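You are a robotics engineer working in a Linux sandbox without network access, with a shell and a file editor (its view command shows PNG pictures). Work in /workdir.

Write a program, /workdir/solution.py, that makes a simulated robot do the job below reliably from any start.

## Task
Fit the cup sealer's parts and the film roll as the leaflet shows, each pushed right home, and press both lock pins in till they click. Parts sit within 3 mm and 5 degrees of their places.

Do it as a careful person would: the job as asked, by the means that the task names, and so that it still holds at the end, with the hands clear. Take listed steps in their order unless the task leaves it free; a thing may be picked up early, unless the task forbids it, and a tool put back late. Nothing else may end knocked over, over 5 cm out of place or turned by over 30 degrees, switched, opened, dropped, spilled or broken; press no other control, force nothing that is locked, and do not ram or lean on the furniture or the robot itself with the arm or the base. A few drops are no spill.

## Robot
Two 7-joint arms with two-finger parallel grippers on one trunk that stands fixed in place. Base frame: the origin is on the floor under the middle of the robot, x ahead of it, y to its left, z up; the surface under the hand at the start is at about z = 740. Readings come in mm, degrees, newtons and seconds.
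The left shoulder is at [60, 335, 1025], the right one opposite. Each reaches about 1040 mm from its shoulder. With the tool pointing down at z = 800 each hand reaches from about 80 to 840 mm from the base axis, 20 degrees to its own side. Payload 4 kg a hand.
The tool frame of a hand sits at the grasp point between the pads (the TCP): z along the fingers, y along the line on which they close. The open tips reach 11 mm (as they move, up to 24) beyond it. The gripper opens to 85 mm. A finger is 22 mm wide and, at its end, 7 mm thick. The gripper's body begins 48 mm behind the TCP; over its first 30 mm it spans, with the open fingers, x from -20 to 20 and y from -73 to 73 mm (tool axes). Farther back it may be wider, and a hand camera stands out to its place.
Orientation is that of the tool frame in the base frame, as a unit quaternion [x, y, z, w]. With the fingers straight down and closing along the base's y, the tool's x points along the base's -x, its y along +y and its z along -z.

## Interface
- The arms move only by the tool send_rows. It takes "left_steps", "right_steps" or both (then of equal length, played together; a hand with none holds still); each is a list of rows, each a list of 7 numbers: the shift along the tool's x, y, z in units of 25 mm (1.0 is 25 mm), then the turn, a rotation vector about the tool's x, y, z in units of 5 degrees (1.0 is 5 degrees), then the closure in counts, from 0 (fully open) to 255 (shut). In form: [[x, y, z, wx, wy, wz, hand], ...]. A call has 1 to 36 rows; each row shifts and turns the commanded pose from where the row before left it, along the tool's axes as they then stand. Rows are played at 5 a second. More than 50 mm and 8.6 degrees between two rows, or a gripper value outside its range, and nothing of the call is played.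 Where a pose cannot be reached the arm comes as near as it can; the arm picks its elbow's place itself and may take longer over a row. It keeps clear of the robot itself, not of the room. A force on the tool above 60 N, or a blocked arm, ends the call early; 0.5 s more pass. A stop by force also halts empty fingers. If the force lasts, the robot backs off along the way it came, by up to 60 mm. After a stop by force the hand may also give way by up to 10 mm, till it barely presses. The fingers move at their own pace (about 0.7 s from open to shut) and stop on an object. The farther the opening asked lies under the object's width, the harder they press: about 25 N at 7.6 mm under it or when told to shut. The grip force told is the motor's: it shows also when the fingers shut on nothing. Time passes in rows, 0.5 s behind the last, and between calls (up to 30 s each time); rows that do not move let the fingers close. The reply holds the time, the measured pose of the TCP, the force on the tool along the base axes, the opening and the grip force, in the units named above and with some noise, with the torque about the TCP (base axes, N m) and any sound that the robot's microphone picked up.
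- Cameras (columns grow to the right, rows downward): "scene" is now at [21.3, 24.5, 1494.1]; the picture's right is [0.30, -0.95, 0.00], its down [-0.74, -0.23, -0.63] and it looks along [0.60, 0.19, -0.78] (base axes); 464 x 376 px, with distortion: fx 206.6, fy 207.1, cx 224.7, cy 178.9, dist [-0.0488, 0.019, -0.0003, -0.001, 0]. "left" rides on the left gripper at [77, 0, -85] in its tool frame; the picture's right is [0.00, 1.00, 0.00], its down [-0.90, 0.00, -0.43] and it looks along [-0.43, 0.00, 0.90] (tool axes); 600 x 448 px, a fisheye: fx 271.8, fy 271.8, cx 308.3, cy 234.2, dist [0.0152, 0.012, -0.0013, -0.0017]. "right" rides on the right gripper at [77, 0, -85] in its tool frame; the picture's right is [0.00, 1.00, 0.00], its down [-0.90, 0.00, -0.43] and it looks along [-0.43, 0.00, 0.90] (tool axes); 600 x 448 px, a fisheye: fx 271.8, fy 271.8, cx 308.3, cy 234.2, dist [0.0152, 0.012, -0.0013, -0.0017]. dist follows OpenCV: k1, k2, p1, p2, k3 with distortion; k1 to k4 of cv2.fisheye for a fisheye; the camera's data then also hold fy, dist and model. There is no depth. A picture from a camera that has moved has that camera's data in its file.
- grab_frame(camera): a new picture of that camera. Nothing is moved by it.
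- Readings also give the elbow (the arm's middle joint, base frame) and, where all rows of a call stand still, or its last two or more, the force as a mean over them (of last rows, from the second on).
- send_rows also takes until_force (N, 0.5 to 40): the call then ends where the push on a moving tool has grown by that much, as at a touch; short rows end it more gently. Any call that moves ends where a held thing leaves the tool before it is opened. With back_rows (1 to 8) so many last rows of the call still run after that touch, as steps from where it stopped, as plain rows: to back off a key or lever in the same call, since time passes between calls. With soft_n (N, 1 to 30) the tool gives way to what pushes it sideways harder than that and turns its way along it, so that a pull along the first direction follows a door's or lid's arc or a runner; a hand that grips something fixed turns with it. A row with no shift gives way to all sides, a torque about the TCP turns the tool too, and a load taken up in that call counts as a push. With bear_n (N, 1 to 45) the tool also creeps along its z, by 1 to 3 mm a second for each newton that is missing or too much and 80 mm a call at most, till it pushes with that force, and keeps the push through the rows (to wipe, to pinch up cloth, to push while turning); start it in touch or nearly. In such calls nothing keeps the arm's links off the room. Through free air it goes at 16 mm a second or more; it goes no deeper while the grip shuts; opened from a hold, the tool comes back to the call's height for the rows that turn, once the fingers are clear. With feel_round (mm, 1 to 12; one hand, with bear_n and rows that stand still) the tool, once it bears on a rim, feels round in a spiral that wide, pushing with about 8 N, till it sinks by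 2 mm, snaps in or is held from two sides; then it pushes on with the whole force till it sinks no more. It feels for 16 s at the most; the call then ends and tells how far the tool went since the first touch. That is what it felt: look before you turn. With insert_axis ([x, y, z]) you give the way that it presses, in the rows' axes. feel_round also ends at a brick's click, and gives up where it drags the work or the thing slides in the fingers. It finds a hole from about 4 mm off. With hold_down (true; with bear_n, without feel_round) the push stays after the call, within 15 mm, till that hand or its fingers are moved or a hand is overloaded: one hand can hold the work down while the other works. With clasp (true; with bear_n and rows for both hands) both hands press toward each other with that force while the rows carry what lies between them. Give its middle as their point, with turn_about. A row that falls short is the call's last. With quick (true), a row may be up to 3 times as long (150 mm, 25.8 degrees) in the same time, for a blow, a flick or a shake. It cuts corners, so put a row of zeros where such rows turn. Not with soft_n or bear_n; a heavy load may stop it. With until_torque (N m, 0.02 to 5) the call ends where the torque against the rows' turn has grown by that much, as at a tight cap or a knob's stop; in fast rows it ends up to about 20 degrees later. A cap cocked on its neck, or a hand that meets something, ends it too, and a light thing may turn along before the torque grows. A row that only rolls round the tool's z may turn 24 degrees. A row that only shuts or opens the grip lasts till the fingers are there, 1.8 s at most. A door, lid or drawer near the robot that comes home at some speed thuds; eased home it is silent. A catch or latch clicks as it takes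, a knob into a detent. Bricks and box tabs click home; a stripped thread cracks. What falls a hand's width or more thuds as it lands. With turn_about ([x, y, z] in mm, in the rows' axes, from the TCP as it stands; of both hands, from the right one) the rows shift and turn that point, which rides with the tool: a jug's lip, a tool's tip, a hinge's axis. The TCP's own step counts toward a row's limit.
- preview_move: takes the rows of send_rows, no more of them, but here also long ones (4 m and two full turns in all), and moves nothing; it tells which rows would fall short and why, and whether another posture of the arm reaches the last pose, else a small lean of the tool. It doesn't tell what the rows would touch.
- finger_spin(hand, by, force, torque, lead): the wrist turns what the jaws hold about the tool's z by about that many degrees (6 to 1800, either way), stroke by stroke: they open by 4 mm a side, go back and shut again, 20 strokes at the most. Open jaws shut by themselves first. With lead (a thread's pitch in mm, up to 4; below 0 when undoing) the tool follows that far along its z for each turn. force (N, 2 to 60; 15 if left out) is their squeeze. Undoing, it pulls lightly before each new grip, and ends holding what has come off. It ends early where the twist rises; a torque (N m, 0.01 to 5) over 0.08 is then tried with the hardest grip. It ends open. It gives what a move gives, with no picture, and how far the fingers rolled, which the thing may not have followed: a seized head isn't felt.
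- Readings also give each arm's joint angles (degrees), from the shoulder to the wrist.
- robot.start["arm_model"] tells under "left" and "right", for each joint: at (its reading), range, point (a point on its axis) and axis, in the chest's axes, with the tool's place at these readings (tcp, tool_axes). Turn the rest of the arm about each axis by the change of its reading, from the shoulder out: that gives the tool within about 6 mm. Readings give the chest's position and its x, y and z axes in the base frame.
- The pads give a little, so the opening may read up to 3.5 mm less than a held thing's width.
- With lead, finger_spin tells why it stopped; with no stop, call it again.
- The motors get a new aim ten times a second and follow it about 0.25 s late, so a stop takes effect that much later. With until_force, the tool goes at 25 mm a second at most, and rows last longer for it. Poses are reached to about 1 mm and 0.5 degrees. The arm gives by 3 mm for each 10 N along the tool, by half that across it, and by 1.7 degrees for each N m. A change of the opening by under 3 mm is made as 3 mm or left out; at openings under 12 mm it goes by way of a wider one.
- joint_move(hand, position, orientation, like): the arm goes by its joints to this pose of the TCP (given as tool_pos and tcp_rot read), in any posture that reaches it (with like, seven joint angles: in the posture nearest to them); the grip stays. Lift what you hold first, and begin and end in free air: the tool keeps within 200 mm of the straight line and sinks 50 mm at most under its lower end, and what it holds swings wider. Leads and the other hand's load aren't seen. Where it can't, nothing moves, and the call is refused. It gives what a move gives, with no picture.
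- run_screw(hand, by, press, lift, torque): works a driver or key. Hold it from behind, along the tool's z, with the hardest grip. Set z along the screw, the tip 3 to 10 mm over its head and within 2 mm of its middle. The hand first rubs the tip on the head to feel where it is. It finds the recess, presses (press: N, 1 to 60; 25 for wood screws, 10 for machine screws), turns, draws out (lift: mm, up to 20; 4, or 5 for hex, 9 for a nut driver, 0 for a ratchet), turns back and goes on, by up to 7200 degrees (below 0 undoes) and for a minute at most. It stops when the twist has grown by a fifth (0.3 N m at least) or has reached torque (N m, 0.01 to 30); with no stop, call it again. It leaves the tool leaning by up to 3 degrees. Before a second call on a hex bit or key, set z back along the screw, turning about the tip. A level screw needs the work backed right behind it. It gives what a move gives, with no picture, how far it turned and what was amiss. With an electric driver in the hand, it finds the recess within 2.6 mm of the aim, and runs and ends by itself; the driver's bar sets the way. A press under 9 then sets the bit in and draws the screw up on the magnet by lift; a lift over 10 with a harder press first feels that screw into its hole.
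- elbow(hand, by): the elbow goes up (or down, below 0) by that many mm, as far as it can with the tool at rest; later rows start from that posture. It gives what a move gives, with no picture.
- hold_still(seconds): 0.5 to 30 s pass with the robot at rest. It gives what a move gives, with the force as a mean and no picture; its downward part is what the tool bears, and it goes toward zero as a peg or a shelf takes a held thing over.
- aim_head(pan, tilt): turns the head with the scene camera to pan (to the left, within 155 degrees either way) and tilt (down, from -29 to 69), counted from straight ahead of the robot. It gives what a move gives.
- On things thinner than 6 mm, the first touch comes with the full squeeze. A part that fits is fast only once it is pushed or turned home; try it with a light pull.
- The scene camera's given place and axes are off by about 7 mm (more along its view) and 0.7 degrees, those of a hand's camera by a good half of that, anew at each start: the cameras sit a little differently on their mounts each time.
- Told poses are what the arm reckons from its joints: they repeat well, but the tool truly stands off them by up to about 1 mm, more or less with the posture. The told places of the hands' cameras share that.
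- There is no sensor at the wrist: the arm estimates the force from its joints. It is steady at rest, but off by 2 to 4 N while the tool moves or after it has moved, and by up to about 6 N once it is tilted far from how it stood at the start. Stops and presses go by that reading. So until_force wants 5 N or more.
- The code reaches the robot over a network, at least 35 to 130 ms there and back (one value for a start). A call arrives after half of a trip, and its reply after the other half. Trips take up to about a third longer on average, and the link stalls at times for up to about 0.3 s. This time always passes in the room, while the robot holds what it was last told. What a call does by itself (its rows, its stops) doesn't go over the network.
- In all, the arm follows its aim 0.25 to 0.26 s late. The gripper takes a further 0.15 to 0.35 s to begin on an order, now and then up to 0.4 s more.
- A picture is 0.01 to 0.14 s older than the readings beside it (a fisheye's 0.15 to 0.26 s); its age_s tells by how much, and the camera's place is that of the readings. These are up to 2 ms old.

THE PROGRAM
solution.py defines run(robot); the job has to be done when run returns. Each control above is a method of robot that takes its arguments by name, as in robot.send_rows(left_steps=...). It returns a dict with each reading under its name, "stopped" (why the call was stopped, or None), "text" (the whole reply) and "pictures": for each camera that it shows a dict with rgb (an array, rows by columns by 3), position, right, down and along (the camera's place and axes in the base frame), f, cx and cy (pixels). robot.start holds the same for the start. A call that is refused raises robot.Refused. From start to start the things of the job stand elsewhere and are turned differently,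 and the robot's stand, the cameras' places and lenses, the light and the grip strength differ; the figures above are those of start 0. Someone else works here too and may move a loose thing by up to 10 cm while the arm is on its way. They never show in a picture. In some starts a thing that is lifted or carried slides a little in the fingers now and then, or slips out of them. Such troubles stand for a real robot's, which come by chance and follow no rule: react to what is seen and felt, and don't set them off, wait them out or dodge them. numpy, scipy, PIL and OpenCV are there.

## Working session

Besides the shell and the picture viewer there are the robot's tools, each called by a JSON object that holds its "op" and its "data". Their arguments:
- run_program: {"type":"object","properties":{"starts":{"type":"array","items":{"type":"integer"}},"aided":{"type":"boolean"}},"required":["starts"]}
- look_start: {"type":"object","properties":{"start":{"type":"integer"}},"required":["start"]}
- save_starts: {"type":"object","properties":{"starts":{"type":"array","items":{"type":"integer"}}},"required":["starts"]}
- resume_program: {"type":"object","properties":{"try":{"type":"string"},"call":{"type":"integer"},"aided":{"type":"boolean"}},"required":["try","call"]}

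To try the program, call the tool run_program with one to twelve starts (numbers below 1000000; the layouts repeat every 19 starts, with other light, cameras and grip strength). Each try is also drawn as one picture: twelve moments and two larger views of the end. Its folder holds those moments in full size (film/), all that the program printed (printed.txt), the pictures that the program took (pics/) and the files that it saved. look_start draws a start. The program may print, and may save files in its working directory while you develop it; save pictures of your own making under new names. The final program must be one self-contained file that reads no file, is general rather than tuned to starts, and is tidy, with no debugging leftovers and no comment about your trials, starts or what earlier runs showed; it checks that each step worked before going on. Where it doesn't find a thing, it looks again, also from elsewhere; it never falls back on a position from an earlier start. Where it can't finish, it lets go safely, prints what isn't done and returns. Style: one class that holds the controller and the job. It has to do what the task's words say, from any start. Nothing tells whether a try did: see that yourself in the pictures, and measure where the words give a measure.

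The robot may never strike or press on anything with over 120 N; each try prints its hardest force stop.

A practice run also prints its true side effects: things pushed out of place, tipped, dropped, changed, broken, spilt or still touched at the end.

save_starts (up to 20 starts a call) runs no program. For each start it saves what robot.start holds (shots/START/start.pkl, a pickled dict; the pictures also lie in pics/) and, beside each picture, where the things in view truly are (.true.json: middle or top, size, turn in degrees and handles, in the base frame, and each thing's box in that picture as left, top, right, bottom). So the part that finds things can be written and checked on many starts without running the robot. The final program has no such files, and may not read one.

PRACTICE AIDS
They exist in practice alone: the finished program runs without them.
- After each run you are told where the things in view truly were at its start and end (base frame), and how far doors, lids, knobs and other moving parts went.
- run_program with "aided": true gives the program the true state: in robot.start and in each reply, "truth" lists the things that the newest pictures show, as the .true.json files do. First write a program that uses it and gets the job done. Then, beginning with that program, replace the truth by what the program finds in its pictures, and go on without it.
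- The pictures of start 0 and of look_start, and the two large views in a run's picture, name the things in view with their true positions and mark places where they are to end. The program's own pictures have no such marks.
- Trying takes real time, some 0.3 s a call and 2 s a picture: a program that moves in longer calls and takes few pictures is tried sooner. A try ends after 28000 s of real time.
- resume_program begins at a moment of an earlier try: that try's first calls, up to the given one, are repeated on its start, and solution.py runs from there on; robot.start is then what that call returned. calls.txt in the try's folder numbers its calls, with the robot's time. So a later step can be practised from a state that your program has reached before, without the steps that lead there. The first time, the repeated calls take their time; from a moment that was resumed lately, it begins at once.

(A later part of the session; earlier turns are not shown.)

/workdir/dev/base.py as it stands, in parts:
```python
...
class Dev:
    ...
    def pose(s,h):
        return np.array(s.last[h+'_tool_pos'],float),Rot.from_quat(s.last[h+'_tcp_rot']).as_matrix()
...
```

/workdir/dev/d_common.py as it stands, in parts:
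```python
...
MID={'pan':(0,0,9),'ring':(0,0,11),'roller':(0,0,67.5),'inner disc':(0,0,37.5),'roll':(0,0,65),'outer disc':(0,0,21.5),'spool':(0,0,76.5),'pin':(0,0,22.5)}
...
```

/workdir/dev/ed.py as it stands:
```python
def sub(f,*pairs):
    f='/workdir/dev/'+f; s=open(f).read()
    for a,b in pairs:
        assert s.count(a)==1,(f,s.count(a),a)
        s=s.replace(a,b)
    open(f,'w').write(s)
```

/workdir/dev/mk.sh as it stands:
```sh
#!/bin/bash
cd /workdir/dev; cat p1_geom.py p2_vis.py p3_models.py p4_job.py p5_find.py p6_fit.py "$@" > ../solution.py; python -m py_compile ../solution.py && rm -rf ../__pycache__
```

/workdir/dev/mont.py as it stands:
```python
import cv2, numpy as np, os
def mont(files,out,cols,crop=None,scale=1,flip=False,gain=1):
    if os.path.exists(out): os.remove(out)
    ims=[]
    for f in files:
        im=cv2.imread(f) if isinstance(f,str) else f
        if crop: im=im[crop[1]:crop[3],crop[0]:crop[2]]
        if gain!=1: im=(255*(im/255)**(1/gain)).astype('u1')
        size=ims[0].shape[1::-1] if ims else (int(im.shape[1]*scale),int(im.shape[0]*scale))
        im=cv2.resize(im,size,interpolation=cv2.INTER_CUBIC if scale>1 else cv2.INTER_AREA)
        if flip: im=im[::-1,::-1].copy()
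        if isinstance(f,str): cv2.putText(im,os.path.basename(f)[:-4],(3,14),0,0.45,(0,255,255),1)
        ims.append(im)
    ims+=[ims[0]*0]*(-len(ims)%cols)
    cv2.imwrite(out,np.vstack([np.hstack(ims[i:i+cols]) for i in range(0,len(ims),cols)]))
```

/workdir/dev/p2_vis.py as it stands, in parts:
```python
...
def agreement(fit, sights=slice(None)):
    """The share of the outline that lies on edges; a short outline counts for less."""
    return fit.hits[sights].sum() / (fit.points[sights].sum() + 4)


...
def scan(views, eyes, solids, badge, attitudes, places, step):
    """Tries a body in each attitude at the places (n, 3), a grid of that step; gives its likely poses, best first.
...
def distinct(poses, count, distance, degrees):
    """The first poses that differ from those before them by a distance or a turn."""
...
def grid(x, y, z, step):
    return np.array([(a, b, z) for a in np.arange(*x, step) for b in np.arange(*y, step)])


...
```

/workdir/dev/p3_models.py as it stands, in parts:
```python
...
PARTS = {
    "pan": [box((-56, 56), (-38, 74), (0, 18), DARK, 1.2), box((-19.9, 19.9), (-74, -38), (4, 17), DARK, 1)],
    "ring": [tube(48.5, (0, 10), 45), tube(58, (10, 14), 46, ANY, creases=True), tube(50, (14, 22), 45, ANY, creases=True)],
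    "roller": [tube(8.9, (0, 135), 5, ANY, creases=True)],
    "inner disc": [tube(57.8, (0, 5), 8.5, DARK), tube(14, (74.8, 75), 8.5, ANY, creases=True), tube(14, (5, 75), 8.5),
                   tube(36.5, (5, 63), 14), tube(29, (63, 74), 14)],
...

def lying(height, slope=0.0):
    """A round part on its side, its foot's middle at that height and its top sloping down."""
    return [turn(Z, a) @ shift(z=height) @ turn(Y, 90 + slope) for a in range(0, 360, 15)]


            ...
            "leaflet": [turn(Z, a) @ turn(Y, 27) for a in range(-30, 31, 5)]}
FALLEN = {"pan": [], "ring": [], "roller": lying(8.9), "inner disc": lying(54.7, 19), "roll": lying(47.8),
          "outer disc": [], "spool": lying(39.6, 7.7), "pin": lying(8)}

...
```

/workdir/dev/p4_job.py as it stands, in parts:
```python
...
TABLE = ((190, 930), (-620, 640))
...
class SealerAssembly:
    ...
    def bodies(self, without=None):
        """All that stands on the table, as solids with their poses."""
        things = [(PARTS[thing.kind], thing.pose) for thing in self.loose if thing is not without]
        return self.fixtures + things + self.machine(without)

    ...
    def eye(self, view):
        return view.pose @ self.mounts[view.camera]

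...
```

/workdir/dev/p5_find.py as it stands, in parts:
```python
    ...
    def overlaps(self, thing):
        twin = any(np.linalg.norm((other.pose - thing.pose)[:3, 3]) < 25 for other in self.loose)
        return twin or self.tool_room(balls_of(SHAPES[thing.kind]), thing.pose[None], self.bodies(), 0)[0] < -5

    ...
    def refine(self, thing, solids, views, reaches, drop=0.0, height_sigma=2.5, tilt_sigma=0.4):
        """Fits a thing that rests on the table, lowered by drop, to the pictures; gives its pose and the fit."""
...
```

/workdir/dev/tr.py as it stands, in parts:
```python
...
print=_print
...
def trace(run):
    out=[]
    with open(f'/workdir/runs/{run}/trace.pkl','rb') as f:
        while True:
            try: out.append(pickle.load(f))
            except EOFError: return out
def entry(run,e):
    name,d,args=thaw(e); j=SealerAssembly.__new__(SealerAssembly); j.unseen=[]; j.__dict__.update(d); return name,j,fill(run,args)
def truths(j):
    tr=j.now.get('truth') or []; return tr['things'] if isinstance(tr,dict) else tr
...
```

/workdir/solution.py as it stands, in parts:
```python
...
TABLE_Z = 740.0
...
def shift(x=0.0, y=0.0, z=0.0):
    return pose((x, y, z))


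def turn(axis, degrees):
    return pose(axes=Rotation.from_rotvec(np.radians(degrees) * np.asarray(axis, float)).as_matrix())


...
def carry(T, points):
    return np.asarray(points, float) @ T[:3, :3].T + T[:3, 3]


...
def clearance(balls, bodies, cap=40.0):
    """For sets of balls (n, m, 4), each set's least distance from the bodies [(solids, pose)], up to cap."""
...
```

View /tmp/a.png

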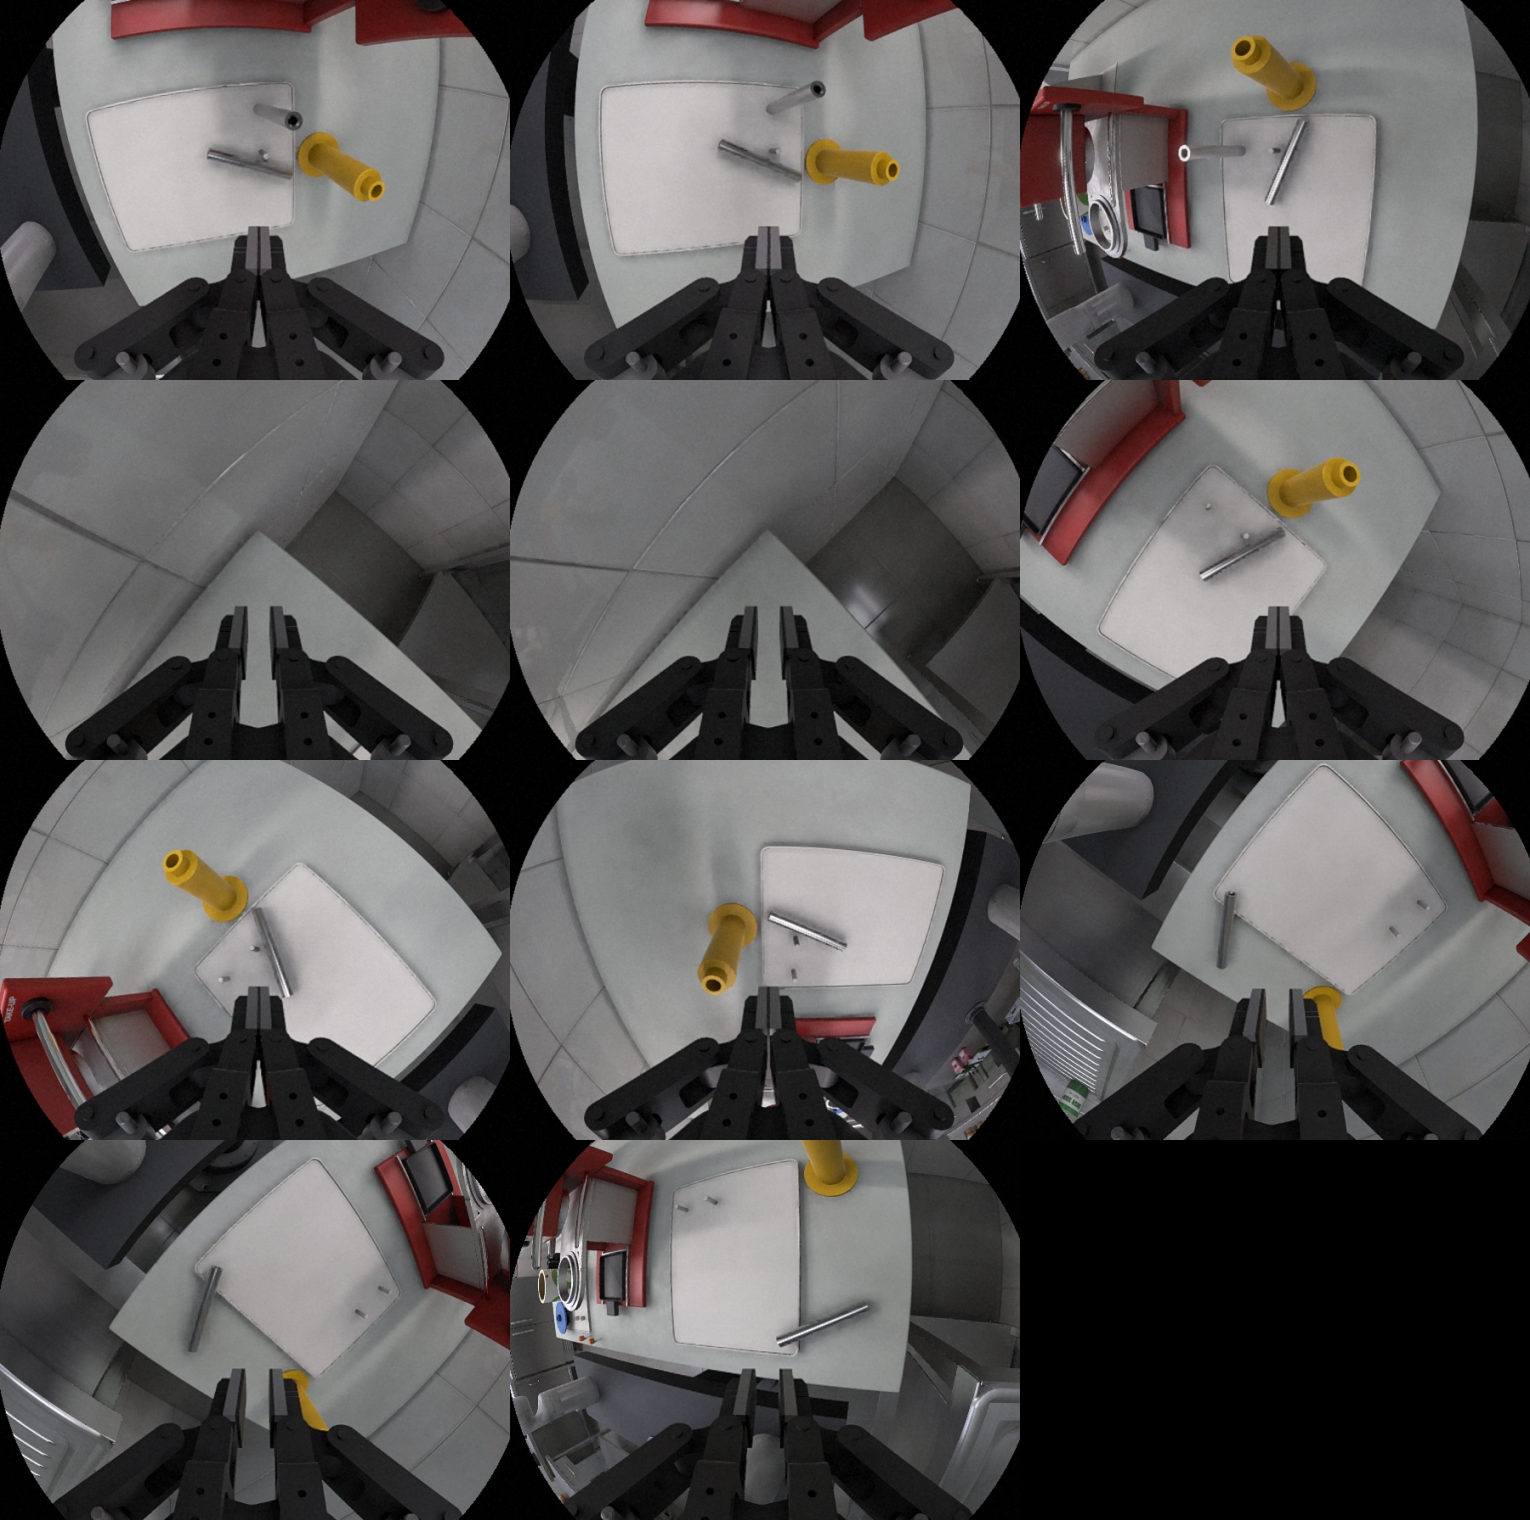

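```bash
cd /workdir/dev; python - <<'E'
from ed import sub
sub('p3_models.py',('''def lying(height, slope=0.0):''','''def lying(height, slope=0.0, headings=range(0, 360, 15)):'''),
('turn(Y, 90 + slope) for a in range(0, 360, 15)]','turn(Y, 90 + slope) for a in headings]'),
('"roller": lying(8.9), "inner disc": lying(54.7, 19), "roll": lying(47.8),\n          "outer disc": [], "spool": lying(39.6, 7.7), "pin": lying(8)}',
 '"outer disc": [], "inner disc": lying(54.7, 19), "pin": lying(8),\n          "roller": lying(8.9, 0, range(0, 180, 5)), "roll": lying(47.8), "spool": lying(39.6, 7.7)}'))
E
cat > /tmp/lr.py <<'E'
exec(open('/workdir/dev/tr.py').read())
from multiprocessing import Pool
def one(a):
    run,n=a
    e=[e for e in trace(run) if e[0]=='find_parts' and e[1]['robot']==n][0]
    _,j,a=entry(run,e); j.rejected=[]; views=a[0]; area=a[1] if len(a)>1 else TABLE; t0=time.time()
    tt=[t for t in truths(j) if t['name']=='guide roller' and t['tilt']>45 and t['centre'][2]<800]
    places=grid(*area,TABLE_Z+3,3); places=places[clearance(np.insert(places+8*Z,3,0,1)[:,None],j.bodies())>0]
    poses=scan(views,[j.eye(v) for v in views],PARTS['roller'],None,FALLEN['roller'],places,3); out=[]
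    d=[np.linalg.norm(carry(T,MID['roller'])-tt[0]['centre']) for T in poses]
    for T in distinct([T for T in poses[:60] if not j.overlaps(SimpleNamespace(kind='roller',pose=T))],6,14,45):
        th=SimpleNamespace(kind='roller',pose=T); th.pose,fit=j.refine(th,PARTS['roller'],views,(6,4,3,2))
        sh=[agreement(j.refine(SimpleNamespace(kind='roller',pose=th.pose@shift(z=z)),PARTS['roller'],views,(2,))[1]) for z in (-135,135)]
        out.append(f"{np.linalg.norm(carry(th.pose,MID['roller'])-tt[0]['centre']):.0f}:{agreement(fit):.2f}/{sh[0]:.2f},{sh[1]:.2f}")
    return f"{run[9:]} {n} {len(views)} rank {next((i for i,x in enumerate(d) if x<12),None)} {' '.join(out)} {time.time()-t0:.0f}s"
with Pool(2) as p:
    for r in p.imap(one,[('019_start100',n) for n in (340,402,541,586,598,354,553,575)]+[('019_start121',310)]): print(r)
E
OMP_NUM_THREADS=1 python /tmp/lr.py
```

```text
100 340 3 rank 0 9:0.58/0.11,0.07 204:0.36/0.07,0.18 9:0.43/0.08,0.12 7:0.49/0.34,0.09 220:0.30/0.18,0.08 204:0.28/0.11,0.31 13s
100 402 3 rank 0 2:0.58/0.19,0.07 227:0.60/0.40,0.19 6:0.42/0.09,0.06 221:0.58/0.15,0.42 194:0.42/0.36,0.09 194:0.44/0.39,0.13 12s
100 541 3 rank 0 9:0.57/0.16,0.11 6:0.48/0.29,0.10 7:0.39/0.07,0.15 49:0.36/0.03,0.17 91:0.45/0.31,0.17 95:0.46/0.03,0.25 13s
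100 586 3 rank None 653:0.65/0.41,0.37 684:0.65/0.53,0.38 699:0.60/0.58,0.41 749:0.31/0.37,0.02 667:0.32/0.24,0.05 685:0.30/0.04,0.25 12s
100 598 3 rank None 683:0.66/0.58,0.42 667:0.65/0.53,0.44 748:0.30/0.30,0.06 698:0.62/0.59,0.40 695:0.29/0.04,0.23 649:0.65/0.46,0.50 12s
100 354 4 rank 0 3:0.50/0.21,0.10 435:0.45/0.45,0.51 231:0.55/0.59,0.11 209:0.59/0.35,0.17 470:0.40/0.06,0.20 437:0.43/0.40,0.51 91s
100 553 4 rank 0 6:0.46/0.20,0.10 7:0.46/0.09,0.13 482:0.59/0.56,0.54 469:0.29/0.04,0.33 439:0.49/0.36,0.52 6:0.40/0.23,0.13 98s
100 575 4 rank 19 219:0.56/0.15,0.56 751:0.54/0.67,0.27 228:0.58/0.12,0.71 684:0.64/0.62,0.42 3:0.53/0.14,0.08 443:0.39/0.23,0.22 73s
121 310 3 rank 0 4:0.55/0.19,0.21 10:0.38/0.09,0.23 12:0.36/0.04,0.20 21:0.35/0.05,0.28 230:0.36/0.29,0.40 3:0.34/0.13,0.21 14s
```

```bash
cd /workdir/dev; ls; wc -l p*.py d_*.py; cat mk.sh; cat p1_geom.py p2_vis.py
```

```text
S1.pkl
across_data.py
arm_left.pkl
av.py
ba.py
ba1.pkl
bak
base.py
d1.py
d2.py
d_common.py
d_side.py
dg.py
diag.py
diag2.py
dv.py
e1.py
e2.py
e3.py
e4.py
ed.py
fake.py
feas.py
held1.py
held_data.py
hv.py
kin0.py
lg.sh
log.txt
m1.py
m2.py
m3.py
m4.py
m5.py
mk.sh
mont.py
mv.py
off.py
p1_geom.py
p2_vis.py
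p3_models.py
p4_job.py
p4_old.py
p5_find.py
p6_fit.py
p6_old.py
pick_data.py
rect.py
t_det.py
tr.py
tri.py
   292 p1_geom.py
   409 p2_vis.py
   187 p3_models.py
   297 p4_job.py
   457 p4_old.py
   156 p5_find.py
   504 p6_fit.py
   285 p6_old.py
    15 pick_data.py
   140 d_common.py
    24 d_side.py
  2766 total
#!/bin/bash
cd /workdir/dev; cat p1_geom.py p2_vis.py p3_models.py p4_job.py p5_find.py p6_fit.py "$@" > ../solution.py; python -m py_compile ../solution.py && rm -rf ../__pycache__
"""Assembles the cup sealer as its leaflet shows: pan, ring, rollers, reel, spool and lock pins."""
from collections import namedtuple
from types import SimpleNamespace

import cv2
import numpy as np
from scipy import ndimage
from scipy.spatial.transform import Rotation

X, Y, Z = np.eye(3)
HANDS = ("left", "right")
TABLE_Z = 740.0
TRAY_FLOOR, PEG, SOCKET = 6.0, 30.0, 20.0  # heights: a tray's floor, a roller's peg on it, a pin's socket


# ---------------------------------------------------------------- poses (4 x 4, mm and degrees)

def unit(v):
    v = np.asarray(v, float)
    return v / np.maximum(np.sqrt((v * v).sum(-1, keepdims=True)), 1e-12)


def cross(a, b):
    """As numpy's, but quicker for few vectors."""
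    a, b = np.asarray(a), np.asarray(b)
    return a.take((1, 2, 0), -1) * b.take((2, 0, 1), -1) - a.take((2, 0, 1), -1) * b.take((1, 2, 0), -1)


def pose(at=(0, 0, 0), axes=None):
    T = np.eye(4)
    T[:3, 3] = at
    if axes is not None:
        T[:3, :3] = axes
    return T


def shift(x=0.0, y=0.0, z=0.0):
    return pose((x, y, z))


def turn(axis, degrees):
    return pose(axes=Rotation.from_rotvec(np.radians(degrees) * np.asarray(axis, float)).as_matrix())


def aimed(at, z, x):
    """The pose at a point with its z along z and its x as near to x as can be."""
    z = unit(z)
    x = unit(x - z * np.dot(x, z))
    return pose(at, np.column_stack([x, cross(z, x), z]))


def twist(v):
    """The pose of a shift v[:3] and a rotation vector v[3:]."""
    return pose(v[:3], Rotation.from_rotvec(v[3:6], degrees=True).as_matrix())


def untwist(T):
    return np.r_[T[:3, 3], Rotation.from_matrix(T[:3, :3]).as_rotvec(degrees=True)]


def inverse(T):
    return pose(-T[:3, 3] @ T[:3, :3], T[:3, :3].T)


def carry(T, points):
    return np.asarray(points, float) @ T[:3, :3].T + T[:3, 3]


def angle(a, b):
    return np.degrees(np.arccos(np.clip(np.dot(unit(a), unit(b)), -1, 1)))


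def heading(degrees, rise=0.0):
    a, e = np.radians([degrees, rise])
    return np.array([np.cos(a) * np.cos(e), np.sin(a) * np.cos(e), np.sin(e)])


def line(A, B, step, turn_step=8.0):
    """Evenly spaced poses from A (left out) to B."""
    v = untwist(inverse(A) @ B)
    n = int(np.ceil(max(np.linalg.norm(v[:3]) / step, np.linalg.norm(v[3:]) / turn_step, 1)))
    return [A @ twist(v * i / n) for i in range(1, n + 1)]


# ---------------------------------------------------------------- solids

# A box (axis None) or a tube along an axis. Its tint is the mix of colours by which its outline is sought,
# blunt the radius of a box's edges, and creases tells whether the rims of a tube's ends show against itself.
Solid = namedtuple("Solid", "middle half axis bore tint blunt creases")
RED, BLUE, YELLOW, ORANGE = (1, -0.5, -0.5), (-0.8, -0.2, 1), (0.5, 0.5, -1), (1, 0, -1)
DARK, PALE, ANY = (-0.33, -0.33, -0.33), (-0.6, 0.6, 0.6), (0, 0, 0)


def box(x, y, z, tint=None, blunt=0.0):
    ends = np.array([x, y, z], float)
    return Solid(ends.mean(1), np.abs(ends[:, 1] - ends[:, 0]) / 2, None, 0.0, tint, blunt, False)


def tube(radius, span, bore=0.0, tint=None, axis=2, at=(0, 0, 0), creases=False):
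    middle, half = np.array(at, float), np.full(3, float(radius))
    middle[axis], half[axis] = np.mean(span), abs(span[1] - span[0]) / 2
    return Solid(middle, half, axis, bore, tint, 0.0, creases)


def depth_outside(solid, points):
    """Signed distance of points from a solid."""
    d = np.abs(points - solid.middle)
    if solid.axis is None:
        d = d - solid.half
    else:
        a, b, c = solid.axis, (solid.axis + 1) % 3, (solid.axis + 2) % 3
        r = np.hypot(d[:, b], d[:, c])
        across = np.maximum(r - solid.half[b], solid.bore - r) if solid.bore else r - solid.half[b]
        d = np.column_stack([across, d[:, a] - solid.half[a]])
    return np.linalg.norm(np.maximum(d, 0), axis=1) + np.minimum(d.max(1), 0)


def clearance(balls, bodies, cap=40.0):
    """For sets of balls (n, m, 4), each set's least distance from the bodies [(solids, pose)], up to cap."""
    flat = balls.reshape(-1, 4)
    gap = np.full(len(flat), cap)
    reach = flat[:, 3:] + cap
    for solids, T in bodies:
        local = (flat[:, :3] - T[:3, 3]) @ T[:3, :3]
        low = np.min([s.middle - s.half for s in solids], 0)
        high = np.max([s.middle + s.half for s in solids], 0)
        near = np.flatnonzero((np.abs(local - (low + high) / 2) < (high - low) / 2 + reach).all(1))
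        local, radius, least = local[near], flat[near, 3], gap[near]
        for solid in solids if len(near) else ():
            least = np.minimum(least, depth_outside(solid, local) - radius)
        gap[near] = least
    return gap.reshape(balls.shape[:2]).min(1)


def chain(a, b, radius, spacing=None):
    """A row of balls from a to b."""
    a, b = np.asarray(a, float), np.asarray(b, float)
    n = int(np.ceil(np.linalg.norm(b - a) / (spacing or 1.2 * radius))) + 1
    return np.column_stack([np.linspace(a, b, n), np.full(n, radius)])


def balls_of(solids):
    """Balls that stand for the outlines of solids."""
    out = []
    for s in solids:
        if s.axis is None:
            for a in range(3):
                for i, j in ((1, 1), (1, -1), (-1, 1), (-1, -1)):
                    corner = np.roll([1, i, j], a) * s.half
                    out.append(chain(s.middle + corner, s.middle + corner * np.roll([-1, 1, 1], a), 0.5, 20))
        elif s.half[:2].min() < 25 and s.half[2] > s.half[0]:
            end = Z * (s.half[2] - s.half[0] * 0.7)
            out.append(chain(s.middle - end, s.middle + end, s.half[0]))
        else:
            around = np.linspace(0, 360, int(s.half[0] / 3) + 6, endpoint=False)
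            for spoke in (heading(a) * s.half[0] for a in around):
                out.append(chain(s.middle + spoke - Z * s.half[2], s.middle + spoke + Z * s.half[2], 0.5, 25))
    return np.vstack(out)


def carry_balls(T, balls):
    """Balls (m, 4) at each of the poses T (n, 4, 4)."""
    at = balls[:, :3] @ T[:, :3, :3].transpose(0, 2, 1) + T[:, None, :3, 3]
    return np.concatenate([at, np.broadcast_to(balls[:, 3:], at.shape[:2] + (1,))], 2)


# ---------------------------------------------------------------- the hand

CAMERA_MOUNT = aimed((77, 0, -85), (-0.4305, 0, 0.9026), Y)


def finger_tip(opening):
    """How far the tips reach beyond the TCP."""
    return np.sqrt(57.5 ** 2 - (opening / 2 - 5.7) ** 2) - 33.0


def finger_balls(opening):
    """Both fingers with their links, in the tool frame."""
    w, tip = opening / 2, finger_tip(opening)
    swing = 0.8 * (1 - opening / 85.4)
    knuckle = (30.6 + 32.1 * np.cos(swing - 0.19), -83.5 + 32.1 * np.sin(swing - 0.19))
    half = [chain((x, w + 3.3, tip - 3.3), (x, w + 3.3, tip - 36), 3.4, 7) for x in (-7.8, 0, 7.8)]
    for side in (-1, 1):
        half += [chain((side * 4, w + 9, tip - 12), (side * 4, w + 9, tip - 38), 4.6, 9),
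                 chain((side * 7, w + 9, tip - 44), (side * 7, w + 17, tip - 47), 6.5, 9),
                 chain((side * 12.5, w + 4, tip - 47), (side * 12.5, 13.2, -77.5), 7, 12),
                 chain((side * 10, w + 25.5, tip - 52), (side * 10, *knuckle), 7.5, 12)]
    half = np.vstack(half + [chain((0, *knuckle), (0, 36, -85), 10, 14)])
    return np.vstack([half, half * (1, -1, 1, 1)])


PALM_BALLS = np.vstack([chain((0, -12, -66), (0, 12, -66), 17, 12), chain((0, -20, -85), (0, 20, -85), 22, 20)])
WRIST_BALLS = np.vstack([chain((0, 0, -122), (0, 0, -160), 41, 20), chain((45, 0, -118), (82, 0, -99), 19),
                         chain((58, -32, -156), (58, 32, -156), 20)]
                        + [chain((-41, y, -93), (-41, y, -110), 14) for y in (-10, 10)])
BODY_BALLS = np.vstack([PALM_BALLS, WRIST_BALLS])


def hand_balls(opening):
    return np.vstack([finger_balls(opening), BODY_BALLS])


# ---------------------------------------------------------------- the arms

Arm = namedtuple("Arm", "points axes tool limits")  # joints' points and axes and the tool, all at zero readings


def joint_frames(arm, q):
    """For postures q (n, 7): the joints' points and axes (n, 7, 3) and the tool's poses."""
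    q = np.radians(np.atleast_2d(q))
    R, t = np.broadcast_to(np.eye(3), (len(q), 3, 3)), np.zeros((len(q), 3))
    points, axes = [], []
    for i, (point, axis) in enumerate(zip(arm.points, arm.axes)):
        points.append(R @ point + t)
        axes.append(R @ axis)
        K = cross(np.eye(3), axis)
        R = R @ (np.eye(3) + np.sin(q[:, i, None, None]) * K + (1 - np.cos(q[:, i, None, None])) * (K @ K))
        t = points[-1] - R @ point
    T = np.zeros((len(q), 4, 4))
    T[:, :3, :3], T[:, :3, 3], T[:, 3, 3] = R, t, 1
    return np.stack(points, 1), np.stack(axes, 1), T @ arm.tool


def arm_from(model, chest):
    read = Arm(carry(chest, model["point"]), unit(model["axis"]) @ chest[:3, :3].T,
               chest @ pose(model["tcp"], Rotation.from_matrix(np.transpose(model["tool_axes"])).as_matrix()),
               np.array(model["range"], float))
    points, axes, tool = joint_frames(read, -np.array(model["at"]))
    return Arm(points[0], axes[0], tool[0], read.limits)


def follow(arm, q, goals, rounds=2):
    """Brings postures to poses by the least joint motion, as the robot does; also gives what is left over."""
    for i in range(rounds + 1):
        points, axes, T = joint_frames(arm, q)
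        swing = cross(T[:, :3, :3].swapaxes(-1, -2), goals[..., :3, :3].swapaxes(-1, -2)).sum(-2) / 2
        miss = np.concatenate([goals[..., :3, 3] - T[:, :3, 3], 300 * swing], 1)
        if i == rounds:
            return q, np.linalg.norm(miss, axis=1)
        J = np.concatenate([cross(axes, T[:, None, :3, 3] - points), 300 * axes], 2)
        step = J @ np.linalg.solve(J.transpose(0, 2, 1) @ J + 40 * np.eye(6), miss[..., None])
        q = q + np.degrees(step[..., 0])


def postures(arm, goals, swivels=np.arange(-100, 101, 20)):
    """Many postures for each of the poses: the index of each one's pose, and its joint angles."""
    def about(axis, t):
        return Rotation.from_rotvec(t[:, None] * axis).as_matrix()

    upper, fore = (np.linalg.norm(arm.points[i + 2] - arm.points[i]) for i in (1, 3))
    index = np.repeat(np.arange(len(goals)), len(swivels))
    G, swivel = np.asarray(goals)[index], np.radians(np.tile(swivels, len(goals)))[:, None]
    wrist = G[:, :3, 3] - G[:, :3, 2] * np.linalg.norm(arm.tool[:3, 3] - arm.points[5]) - arm.points[1]
    span = np.clip(np.linalg.norm(wrist, axis=1, keepdims=True), upper - fore + 1, upper + fore - 1)
    n = unit(wrist)
    up = unit(Z - n * n[:, 2:])
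    along = (span ** 2 + upper ** 2 - fore ** 2) / (2 * span)
    elbow = n * along + np.sqrt(upper ** 2 - along ** 2) * (np.cos(swivel) * up + np.sin(swivel) * cross(n, up))
    t = [np.arctan2(elbow[:, 1], elbow[:, 0]), np.arccos(elbow[:, 2] / upper)]
    R = about(Z, t[0]) @ about(Y, t[1])
    f = np.einsum("nij,ni->nj", R, unit(n * span - elbow))
    t += [np.arctan2(f[:, 1], f[:, 0]), np.arccos(np.clip(f[:, 2], -1, 1))]
    M = (R @ about(Z, t[2]) @ about(Y, t[3])).transpose(0, 2, 1) @ G[:, :3, :3] @ arm.tool[:3, :3].T
    t += [np.arctan2(M[:, 1, 2], M[:, 0, 2]), np.arccos(np.clip(M[:, 2, 2], -1, 1)), np.arctan2(M[:, 2, 1], -M[:, 2, 0])]
    q = np.degrees(np.column_stack(t)) * np.sign(arm.axes @ (Y + Z))
    for first in (0, 4):
        twin = q.copy()
        twin[:, first:first + 3] = q[:, first:first + 3] * (1, -1, 1) + (180, 0, 180)
        q, index = np.vstack([q, twin]), np.r_[index, index]
    q = (q + 180) % 360 - 180
    keep = (slack(arm, q) > -5) & (np.abs(q[:, 0]) < 125)
    q, left_over = follow(arm, q[keep], np.asarray(goals)[index[keep]], 4)
    good = (left_over < 1) & (slack(arm, q) > 0)
    return index[keep][good], q[good]


JOINT_RESERVE = np.array([25, 15, 25, 4, 25, 6, 25])


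def slack(arm, q):
    """Degrees that postures have left before a joint comes too near its limit."""
    return (np.minimum(q - arm.limits[:, 0], arm.limits[:, 1] - q) - JOINT_RESERVE).min(-1)


def link_balls(points):
    """The upper arm, forearm and wrist of postures, from their joints' points."""
    out = []
    for a, b, shares, radius in ((1, 3, np.linspace(0.3, 1, 8), 54), (3, 5, np.linspace(0.14, 1, 8), 49),
                                 (5, 6, np.linspace(0.25, 0.9, 4), 45)):
        at = points[:, a, None] + shares[:, None] * (points[:, b] - points[:, a])[:, None]
        out.append(np.concatenate([at, np.full(at.shape[:2] + (1,), radius)], 2))
    return np.concatenate(out, 1)


# ---------------------------------------------------------------- cameras and outline fitting

# A picture with the camera's told pose and its lens; balls stand for the parts of the robot that may block it.
View = namedtuple("View", "camera rgb pose focal middle dist fisheye balls")


def view_of(camera, picture, balls, tcp=None):
    """A hand's camera is placed from that hand's TCP, so that both share the arm's errors."""
    axes = Rotation.from_matrix(np.column_stack([picture[k] for k in ("right", "down", "along")])).as_matrix()
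    at = picture["position"] if tcp is None else tcp - axes @ inverse(CAMERA_MOUNT)[:3, 3]
    rgb = np.asarray(picture["rgb"], np.float32)
    grey = rgb.mean(2)
    neutral = rgb[(grey > np.percentile(grey, 40)) & (np.ptp(rgb, axis=2) < 0.35 * grey + 1)]
    cast = np.median(neutral / (neutral.mean(1, keepdims=True) + 1e-3), 0) if len(neutral) > 100 else 1
    return View(camera, (rgb / cast).astype(np.float32), pose(at, axes),
                np.array([picture["f"], picture.get("fy", picture["f"])]), np.array([picture["cx"], picture["cy"]]),
                np.array(picture["dist"], float), picture["model"] == "fisheye", balls)


def bend(view, t):
    """The lens's radial stretch at an angle (fisheye) or a tangent t from its axis."""
    k = view.dist if view.fisheye else (view.dist[0], view.dist[1], view.dist[4], 0)
    t = t * t
    return 1 + t * (k[0] + t * (k[1] + t * (k[2] + t * k[3])))


def project(view, points):
    """Pixels of points in the camera's frame."""
    r = np.hypot(points[..., 0], points[..., 1]) + 1e-9
    t = np.minimum(np.arctan2(r, points[..., 2]), 1.4)
    t = t if view.fisheye else np.tan(t)
< truncated lines 392-507 >
...(view.balls, view.pose[:3, 3], carry(view.pose @ into_eye, rows[:, :3]))]
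    pixels, along, out = (project(view, carry(into_eye, rows[:, :3] + 0.2 * d)) for d in (0, rows[:, 3:6], rows[:, 6:9]))
    normal = unit((along - pixels)[:, ::-1] * (1, -1))
    normal *= np.sign((normal * (out - pixels)).sum(1, keepdims=True))
    return rows[:, :3], pixels, normal, rows[:, 9:12], rows[:, 12].astype(int)


def edge_offsets(view, pixels, normal, tint, reach):
    """How far along its normal the edge of each outline point lies in the picture, and how clear it is."""
    if not len(pixels):
        return np.zeros(0), np.zeros(0)
    steps = np.arange(-np.ceil(reach) - 2, np.ceil(reach) + 2.1, 0.5)
    spots = pixels[:, None] + steps[:, None] * normal[:, None]
    profile = np.mean([sample(view.rgb, spots + side * normal[:, None, ::-1] * (1, -1)) for side in (-1.5, 0, 1.5)], 0)
    profile = (profile / 255) ** 1.8  # lenses blur the light itself, so edges are placed in linear light
    slope = -2 * ndimage.gaussian_filter1d(profile, 1.6, axis=1, order=1, mode="nearest")
    score = np.where(tint.any(1)[:, None], (slope * tint[:, None]).sum(2), np.linalg.norm(slope, axis=2) * 0.6)
    light = ndimage.uniform_filter1d(profile.mean(2), 9, axis=1, mode="nearest") + 0.03
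    before, at, after = score[:, :-2], score[:, 1:-1], score[:, 2:]
    clear = at / light[:, 1:-1]
    peaks = (at >= before) & (at > after) & (np.abs(steps[1:-1]) <= reach)
    worth = np.where(peaks, np.sqrt(np.maximum(clear, 0)) * np.exp(-0.7 * (steps[1:-1] / reach) ** 2), 0)
    row, best = np.arange(len(pixels)), worth.argmax(1)
    before, at, after = before[row, best], at[row, best], after[row, best]
    offset = steps[1:-1][best] + 0.25 * (before - after) / np.minimum(before - 2 * at + after, -1e-9)
    return offset, np.where(worth[row, best] > 0, np.clip((clear[row, best] - 0.022) / 0.045, 0, 1), 0)


# One body in one picture: place(x) gives the poses of the camera and of the body for the unknowns x.
Sight = namedtuple("Sight", "view solids place others")
Fit = namedtuple("Fit", "x hits points")


def fit_outlines(sights, sigma, reaches=(10, 6, 3, 2), start=None):
    """Finds the unknowns, expected within sigma of zero, that lay the outlines on the pictures' edges.

    Also tells for each sight how many outline points then lie on edges, and how many there are."""
    sigma = np.asarray(sigma, float)
    x = np.zeros(len(sigma)) if start is None else np.array(start, float)
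    for reach in reaches:
        found = []
        for s in sights:
            points, pixels, normal, tint, _ = outline(s.view, s.place(x)[0], s.solids, s.place(x)[1], s.others)
            offset, clear = edge_offsets(s.view, pixels, normal, tint, reach)
            found.append((points, pixels + offset[:, None] * normal, normal, clear))

        def misses(v):
            return np.concatenate([((project(s.view, carry(inverse(eye) @ T, points)) - goal) * normal).sum(1)
                                   for s, (points, goal, normal, _) in zip(sights, found) for eye, T in [s.place(v)]])

        miss, clear = misses(x), np.concatenate([f[3] for f in found])
        J = np.column_stack([(misses(x + d) - miss) / 0.01 for d in 0.01 * np.eye(len(x))])
        step = np.zeros(len(x))
        for scale in np.geomspace(reach / 2, max(reach / 8, 0.4), 8):
            weight = clear / (1 + ((miss + J @ step) / scale) ** 2) ** 2 / max(scale, 1.0) ** 2
            normal_matrix = J.T @ (J * weight[:, None]) + np.diag(sigma ** -2)
            step = -np.linalg.solve(normal_matrix, J.T @ (weight * miss) + x / sigma ** 2)
        x = x + step
    good = np.split((np.abs(miss + J @ step) < 1.0) & (clear > 0.3), np.cumsum([len(f[0]) for f in found])[:-1])
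    return Fit(x, np.array([g.sum() for g in good]), np.array([len(g) for g in good]))


def agreement(fit, sights=slice(None)):
    """The share of the outline that lies on edges; a short outline counts for less."""
    return fit.hits[sights].sum() / (fit.points[sights].sum() + 4)


# ---------------------------------------------------------------- searching the table

HUES = {RED: (0, 14), ORANGE: (22, 12), YELLOW: (48, 13), BLUE: (225, 25)}


def colour_mask(view, tint):
    """Where the picture shows a tint, or nearly."""
    hue, saturation, value = cv2.split(cv2.cvtColor(cv2.GaussianBlur(view.rgb, (0, 0), 0.7), cv2.COLOR_RGB2HSV))
    if tint == DARK:
        mask = value < 0.55 * np.percentile(value, 85)
    else:
        mask = (np.abs((hue - HUES[tint][0] + 180) % 360 - 180) < HUES[tint][1]) & (saturation > 0.3) & (value > 25)
    return cv2.dilate(mask.astype(np.float32), np.ones((5, 5)))


def edge_field(view, tint, blur):
    """The ways out of a tint across the picture's edges, as pairs of numbers; for ANY with their angles doubled."""
    smooth = cv2.GaussianBlur(view.rgb, (0, 0), 0.8)
    down, right = np.gradient(smooth, axis=(0, 1))
    slope = (right + 1j * down) / (cv2.blur(smooth.mean(2), (7, 7)) + 25)[..., None]
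    way = -slope @ np.array(tint) if any(tint) else (slope ** 2).mean(2)
    size = np.abs(way) if any(tint) else np.sqrt(np.abs(way))
    way = way / (np.abs(way) + 1e-12) * np.clip((size - 0.008) / 0.025, 0, 1)
    return cv2.GaussianBlur(np.dstack([way.real, way.imag]).astype(np.float32), (0, 0), blur)


def along_field(field, tint, pixels, normal):
    """How well the edges at pixels (n, m, 2) agree with the outward ways (m, 2) of an outline."""
    way = (normal @ (1, 1j)) ** (1 if any(tint) else 2)
    return (sample(field, pixels) * np.column_stack([way.real, way.imag])).sum(2)


def scan(views, eyes, solids, badge, attitudes, places, step):
    """Tries a body in each attitude at the places (n, 3), a grid of that step; gives its likely poses, best first.

    With a badge, a tint and a point of the body, only places are tried where that point shows the tint."""
    into_eyes, needed = [inverse(eye) for eye in eyes], min(2, len(views))
    if badge:
        tint, mark = badge
        attitudes = [pose(-carry(T, mark) * (1, 1, 0)) @ T for T in attitudes]
        shown = np.zeros(len(places))
        for view, into_eye in zip(views, into_eyes):
            marks = places + carry(attitudes[0], mark)
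            pixels = project(view, carry(into_eye, marks))
            i = np.flatnonzero((sample(colour_mask(view, tint), pixels) > 0.5) & in_picture(view, pixels))
            shown[i] += ~behind_balls(view.balls, view.pose[:3, 3], marks[i])
        places = places[shown >= (needed if tint == DARK else 1)]
    fields = [{tint: edge_field(view, tint, max(0.5 * step * view.focal[0] / (eye[2, 3] - TABLE_Z), 0.8))
               for tint in {s.tint for s in solids if s.tint} | {ANY}} for view, eye in zip(views, eyes)]
    cells, member = np.unique(np.round(places[:, :2] / (80 if len(attitudes) == 1 else 240)), axis=0, return_inverse=True)
    found = []
    for near, attitude in ((places[member.ravel() == i], T) for i in range(len(cells)) for T in attitudes):
        total, seen = np.zeros(len(near)), 0
        for view, eye, into_eye, field in zip(views, eyes, into_eyes, fields):
            points, _, normal, tints, _ = outline(view._replace(balls=view.balls[:0]), eye, solids,
                                                  pose(near.mean(0)) @ attitude, (), 3.0)
            if len(points) < 8:
                continue
            few, seen = np.linspace(0, len(points) - 1, min(len(points), 60)).astype(int), seen + 1
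            pixels = project(view, carry(into_eye, near[:, None] + carry(attitude, points[few])))
            for tint, image in field.items():
                own = (tints[few] == tint).all(1)
                total += along_field(image, tint, pixels[:, own], normal[few][own]).sum(1) / len(few)
        found += [(total[i] / max(seen, needed), pose(near[i]) @ attitude) for i in np.argsort(-total)[:4]]
    return [T for _, T in sorted(found, key=lambda entry: -entry[0])]


def distinct(poses, count, distance, degrees):
    """The first poses that differ from those before them by a distance or a turn."""
    kept = []
    for T in poses:
        steps = [untwist(inverse(K) @ T) for K in kept]
        if all(np.linalg.norm(v[:3]) > distance or np.linalg.norm(v[3:]) > degrees for v in steps):
            kept.append(T)
        if len(kept) == count:
            break
    return kept


def grid(x, y, z, step):
    return np.array([(a, b, z) for a in np.arange(*x, step) for b in np.arange(*y, step)])


def greys(view, eye, spots):
    """How light a picture is at spots (n, m, 3), as logarithms, and which of them it shows."""
    pixels = project(view, carry(inverse(eye), spots))
    hidden = behind_balls(view.balls, view.pose[:3, 3], spots.reshape(-1, 3)).reshape(len(spots), -1)
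    return np.log(sample(view.rgb.max(2), pixels) + 8), in_picture(view, pixels) & ~hidden


def with_handle(views, eyes, T):
    """The pan's pose with its square body as at T and its handle on that side which is darkest in the pictures."""
    poses = [T @ shift(y=18) @ turn(Z, a) @ shift(y=-18) for a in range(0, 360, 90)]
    spots = np.array([carry(side, grid((-12, 13), (-68, -49), 17, 6)) for side in poses])
    looks = [grey.mean(1) for grey, seen in (greys(view, eye, spots) for view, eye in zip(views, eyes)) if seen.all()]
    return poses[np.mean(looks, 0).argmin()] if looks else T


def rib_turn(views, eyes, T):
    """By how many degrees the inner disc's ribs are turned from T; their tops are as grey as the top of its hub."""
    angles = np.arange(-30, 30)
    spots = np.array([[heading(a + rib) * r + 75 * Z for r in (11.3, 19, 22, 25, 28) for rib in range(0, 360, 60)] for a in angles])
    spots, unlike = carry(T, spots), np.zeros(len(angles))
    for view, eye in zip(views, eyes):
        grey, seen = greys(view, eye, spots)
        if seen[:, :6].any() and (eye[:3, 3] - T[:3, 3]) @ T[:3, 2] > 100:
            off = np.abs(grey[:, 6:] - np.median(grey[:, :6][seen[:, :6]]))
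            unlike += np.minimum(off, 0.3)[:, seen[:, 6:].all(0)].sum(1) / np.linalg.norm(eye[:3, 3] - T[:3, 3])
    return angles[ndimage.gaussian_filter1d(unlike, 3, mode="wrap").argmin()] if unlike.any() else 0


# ---------------------------------------------------------------- a part between the fingers

# In the tool's frame: the cameras, the part's solids and pose, the hold, and the bodies that may hide the part.
# The first camera is the hand's own; a second one is the other hand's, whose place is less well known.
# The hold is a frame in the middle of the pads' touch, with its z down the part and its y from pad to pad.
Load = namedtuple("Load", "eyes solids pose hold others")


def slid(load, x):
    """The load after a slide along the hold's x and z and round its y and x; the rest of x shifts the second camera."""
    slide = shift(x[0], 0, x[1]) @ turn(Y, x[2]) @ turn(X, x[3])
    return load._replace(pose=load.hold @ slide @ inverse(load.hold) @ load.pose,
                         eyes=load.eyes[:1] + [shift(*x[4:]) @ eye for eye in load.eyes[1:]])


def fit_load(views, load, sigma, reaches):
    sights = [Sight(view, load.solids, lambda x, i=i: (slid(load, x).eyes[i], slid(load, x).pose), load.others)
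              for i, view in enumerate(views)]
    return fit_outlines(sights, (*sigma, 0.2, 0.2, 0.2), reaches).x


def telling_outline(view, eye, load):
    """A load's outline, with the weight that each point has in telling whether it has sunk or swung."""
    points, pixels, normal, tint, _ = outline(view, eye, load.solids, load.pose, load.others, 3.0)
    moved = [project(view, carry(inverse(eye) @ slid(load, x).pose, points)) - pixels for x in np.eye(4)[1:3]]
    weight = (np.array(moved) * normal).sum(2) ** 2
    return points, pixels, normal, tint, (weight / (weight.sum(1, keepdims=True) + 1)).mean(0)


def load_agreement(views, load):
    """The weighted share of a load's outline that lies on edges."""
    total = 0
    for view, eye in zip(views, load.eyes):
        _, pixels, normal, tint, weight = telling_outline(view, eye, load)
        offset, clear = edge_offsets(view, pixels, normal, tint, 2)
        total += weight @ (clear * np.exp(-(offset / 1.2) ** 4))
    return total / len(views)


def oddness(x):
    """How unlikely slides are: parts sink and swing, but hardly go sideways or up."""
    sideways, down, swing = np.abs(x[..., 0]), x[..., 1], np.abs(x[..., 2])
    return 0.04 * np.maximum(sideways - 0.25 * down, 0) + np.maximum(0.004 * down, -0.06 * down) + 0.003 * swing


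def slide_guesses(views, load):
    """The slides that best lay a load's outline on the pictures' edges."""
    fields = [{tint: edge_field(view, tint, 1.5) for tint in {s.tint for s in load.solids if s.tint} | {ANY}} for view in views]
    slides = np.array([(side, 0, down) for down in range(-2, 19) for side in range(-7, 8)], float)
    found = []
    for middle in range(-27, 28, 9):
        outlines = [telling_outline(view, eye, slid(load, (0, 0, middle, 0))) for view, eye in zip(views, load.eyes)]
        for swing in middle + np.arange(-4, 4.5, 0.75):
            x = np.column_stack([slides[:, ::2], np.full(len(slides), swing), np.zeros((len(slides), 4))])
            total = -oddness(x)
            for view, eye, field, (points, _, normal, tints, weight) in zip(views, load.eyes, fields, outlines):
                if weight.sum() > 0.5:
                    few = np.searchsorted(np.cumsum(weight) / weight.sum(), (np.arange(40) + 0.5) / 40)
                    spots = carry(slid(load, x[0] * np.eye(7)[2]).pose, points[few]) + (slides @ load.hold[:3, :3].T)[:, None]
                    pixels = project(view, carry(inverse(eye), spots))
                    for tint, image in field.items():
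                        own = (tints[few] == tint).all(1)
                        total += along_field(image, tint, pixels[:, own], normal[few][own]).sum(1) / 40
            found += [(total[i], x[i]) for i in np.argsort(-total)[:2]]
    kept = []
    for _, x in sorted(found, key=lambda entry: -entry[0]):
        if len(kept) < 4 and all(np.abs(x - other).max() > 2 for other in kept):
            kept.append(x)
    return kept


def seek_slide(views, load, least):
    """The slide that the pictures show, zeros if it moves no point by least, and how well the outline agrees with them."""
    best = np.zeros(7)
    clear = score = load_agreement(views, slid(load, fit_load(views, load, (0.15, 0.15, 0.1, 0.05), (2,))))
    for x in slide_guesses(views, load) if clear < 0.85 else ():
        x = x + fit_load(views, slid(load, x), (0.7, 1, 0.7, 0.01 + 0.03 * abs(load.pose[1, 3])), (3, 2))
        share = load_agreement(views, slid(load, x))
        if share - (0.1 + oddness(x)) / len(views) > score:
            best, clear, score = x, share, share - (0.1 + oddness(x)) / len(views)
    moved = balls_of(load.solids)[:, :3]
    moved = carry(slid(load, best).pose, moved) - carry(load.pose, moved)
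    return best * (np.linalg.norm(moved, axis=1).max() > least), clear
```

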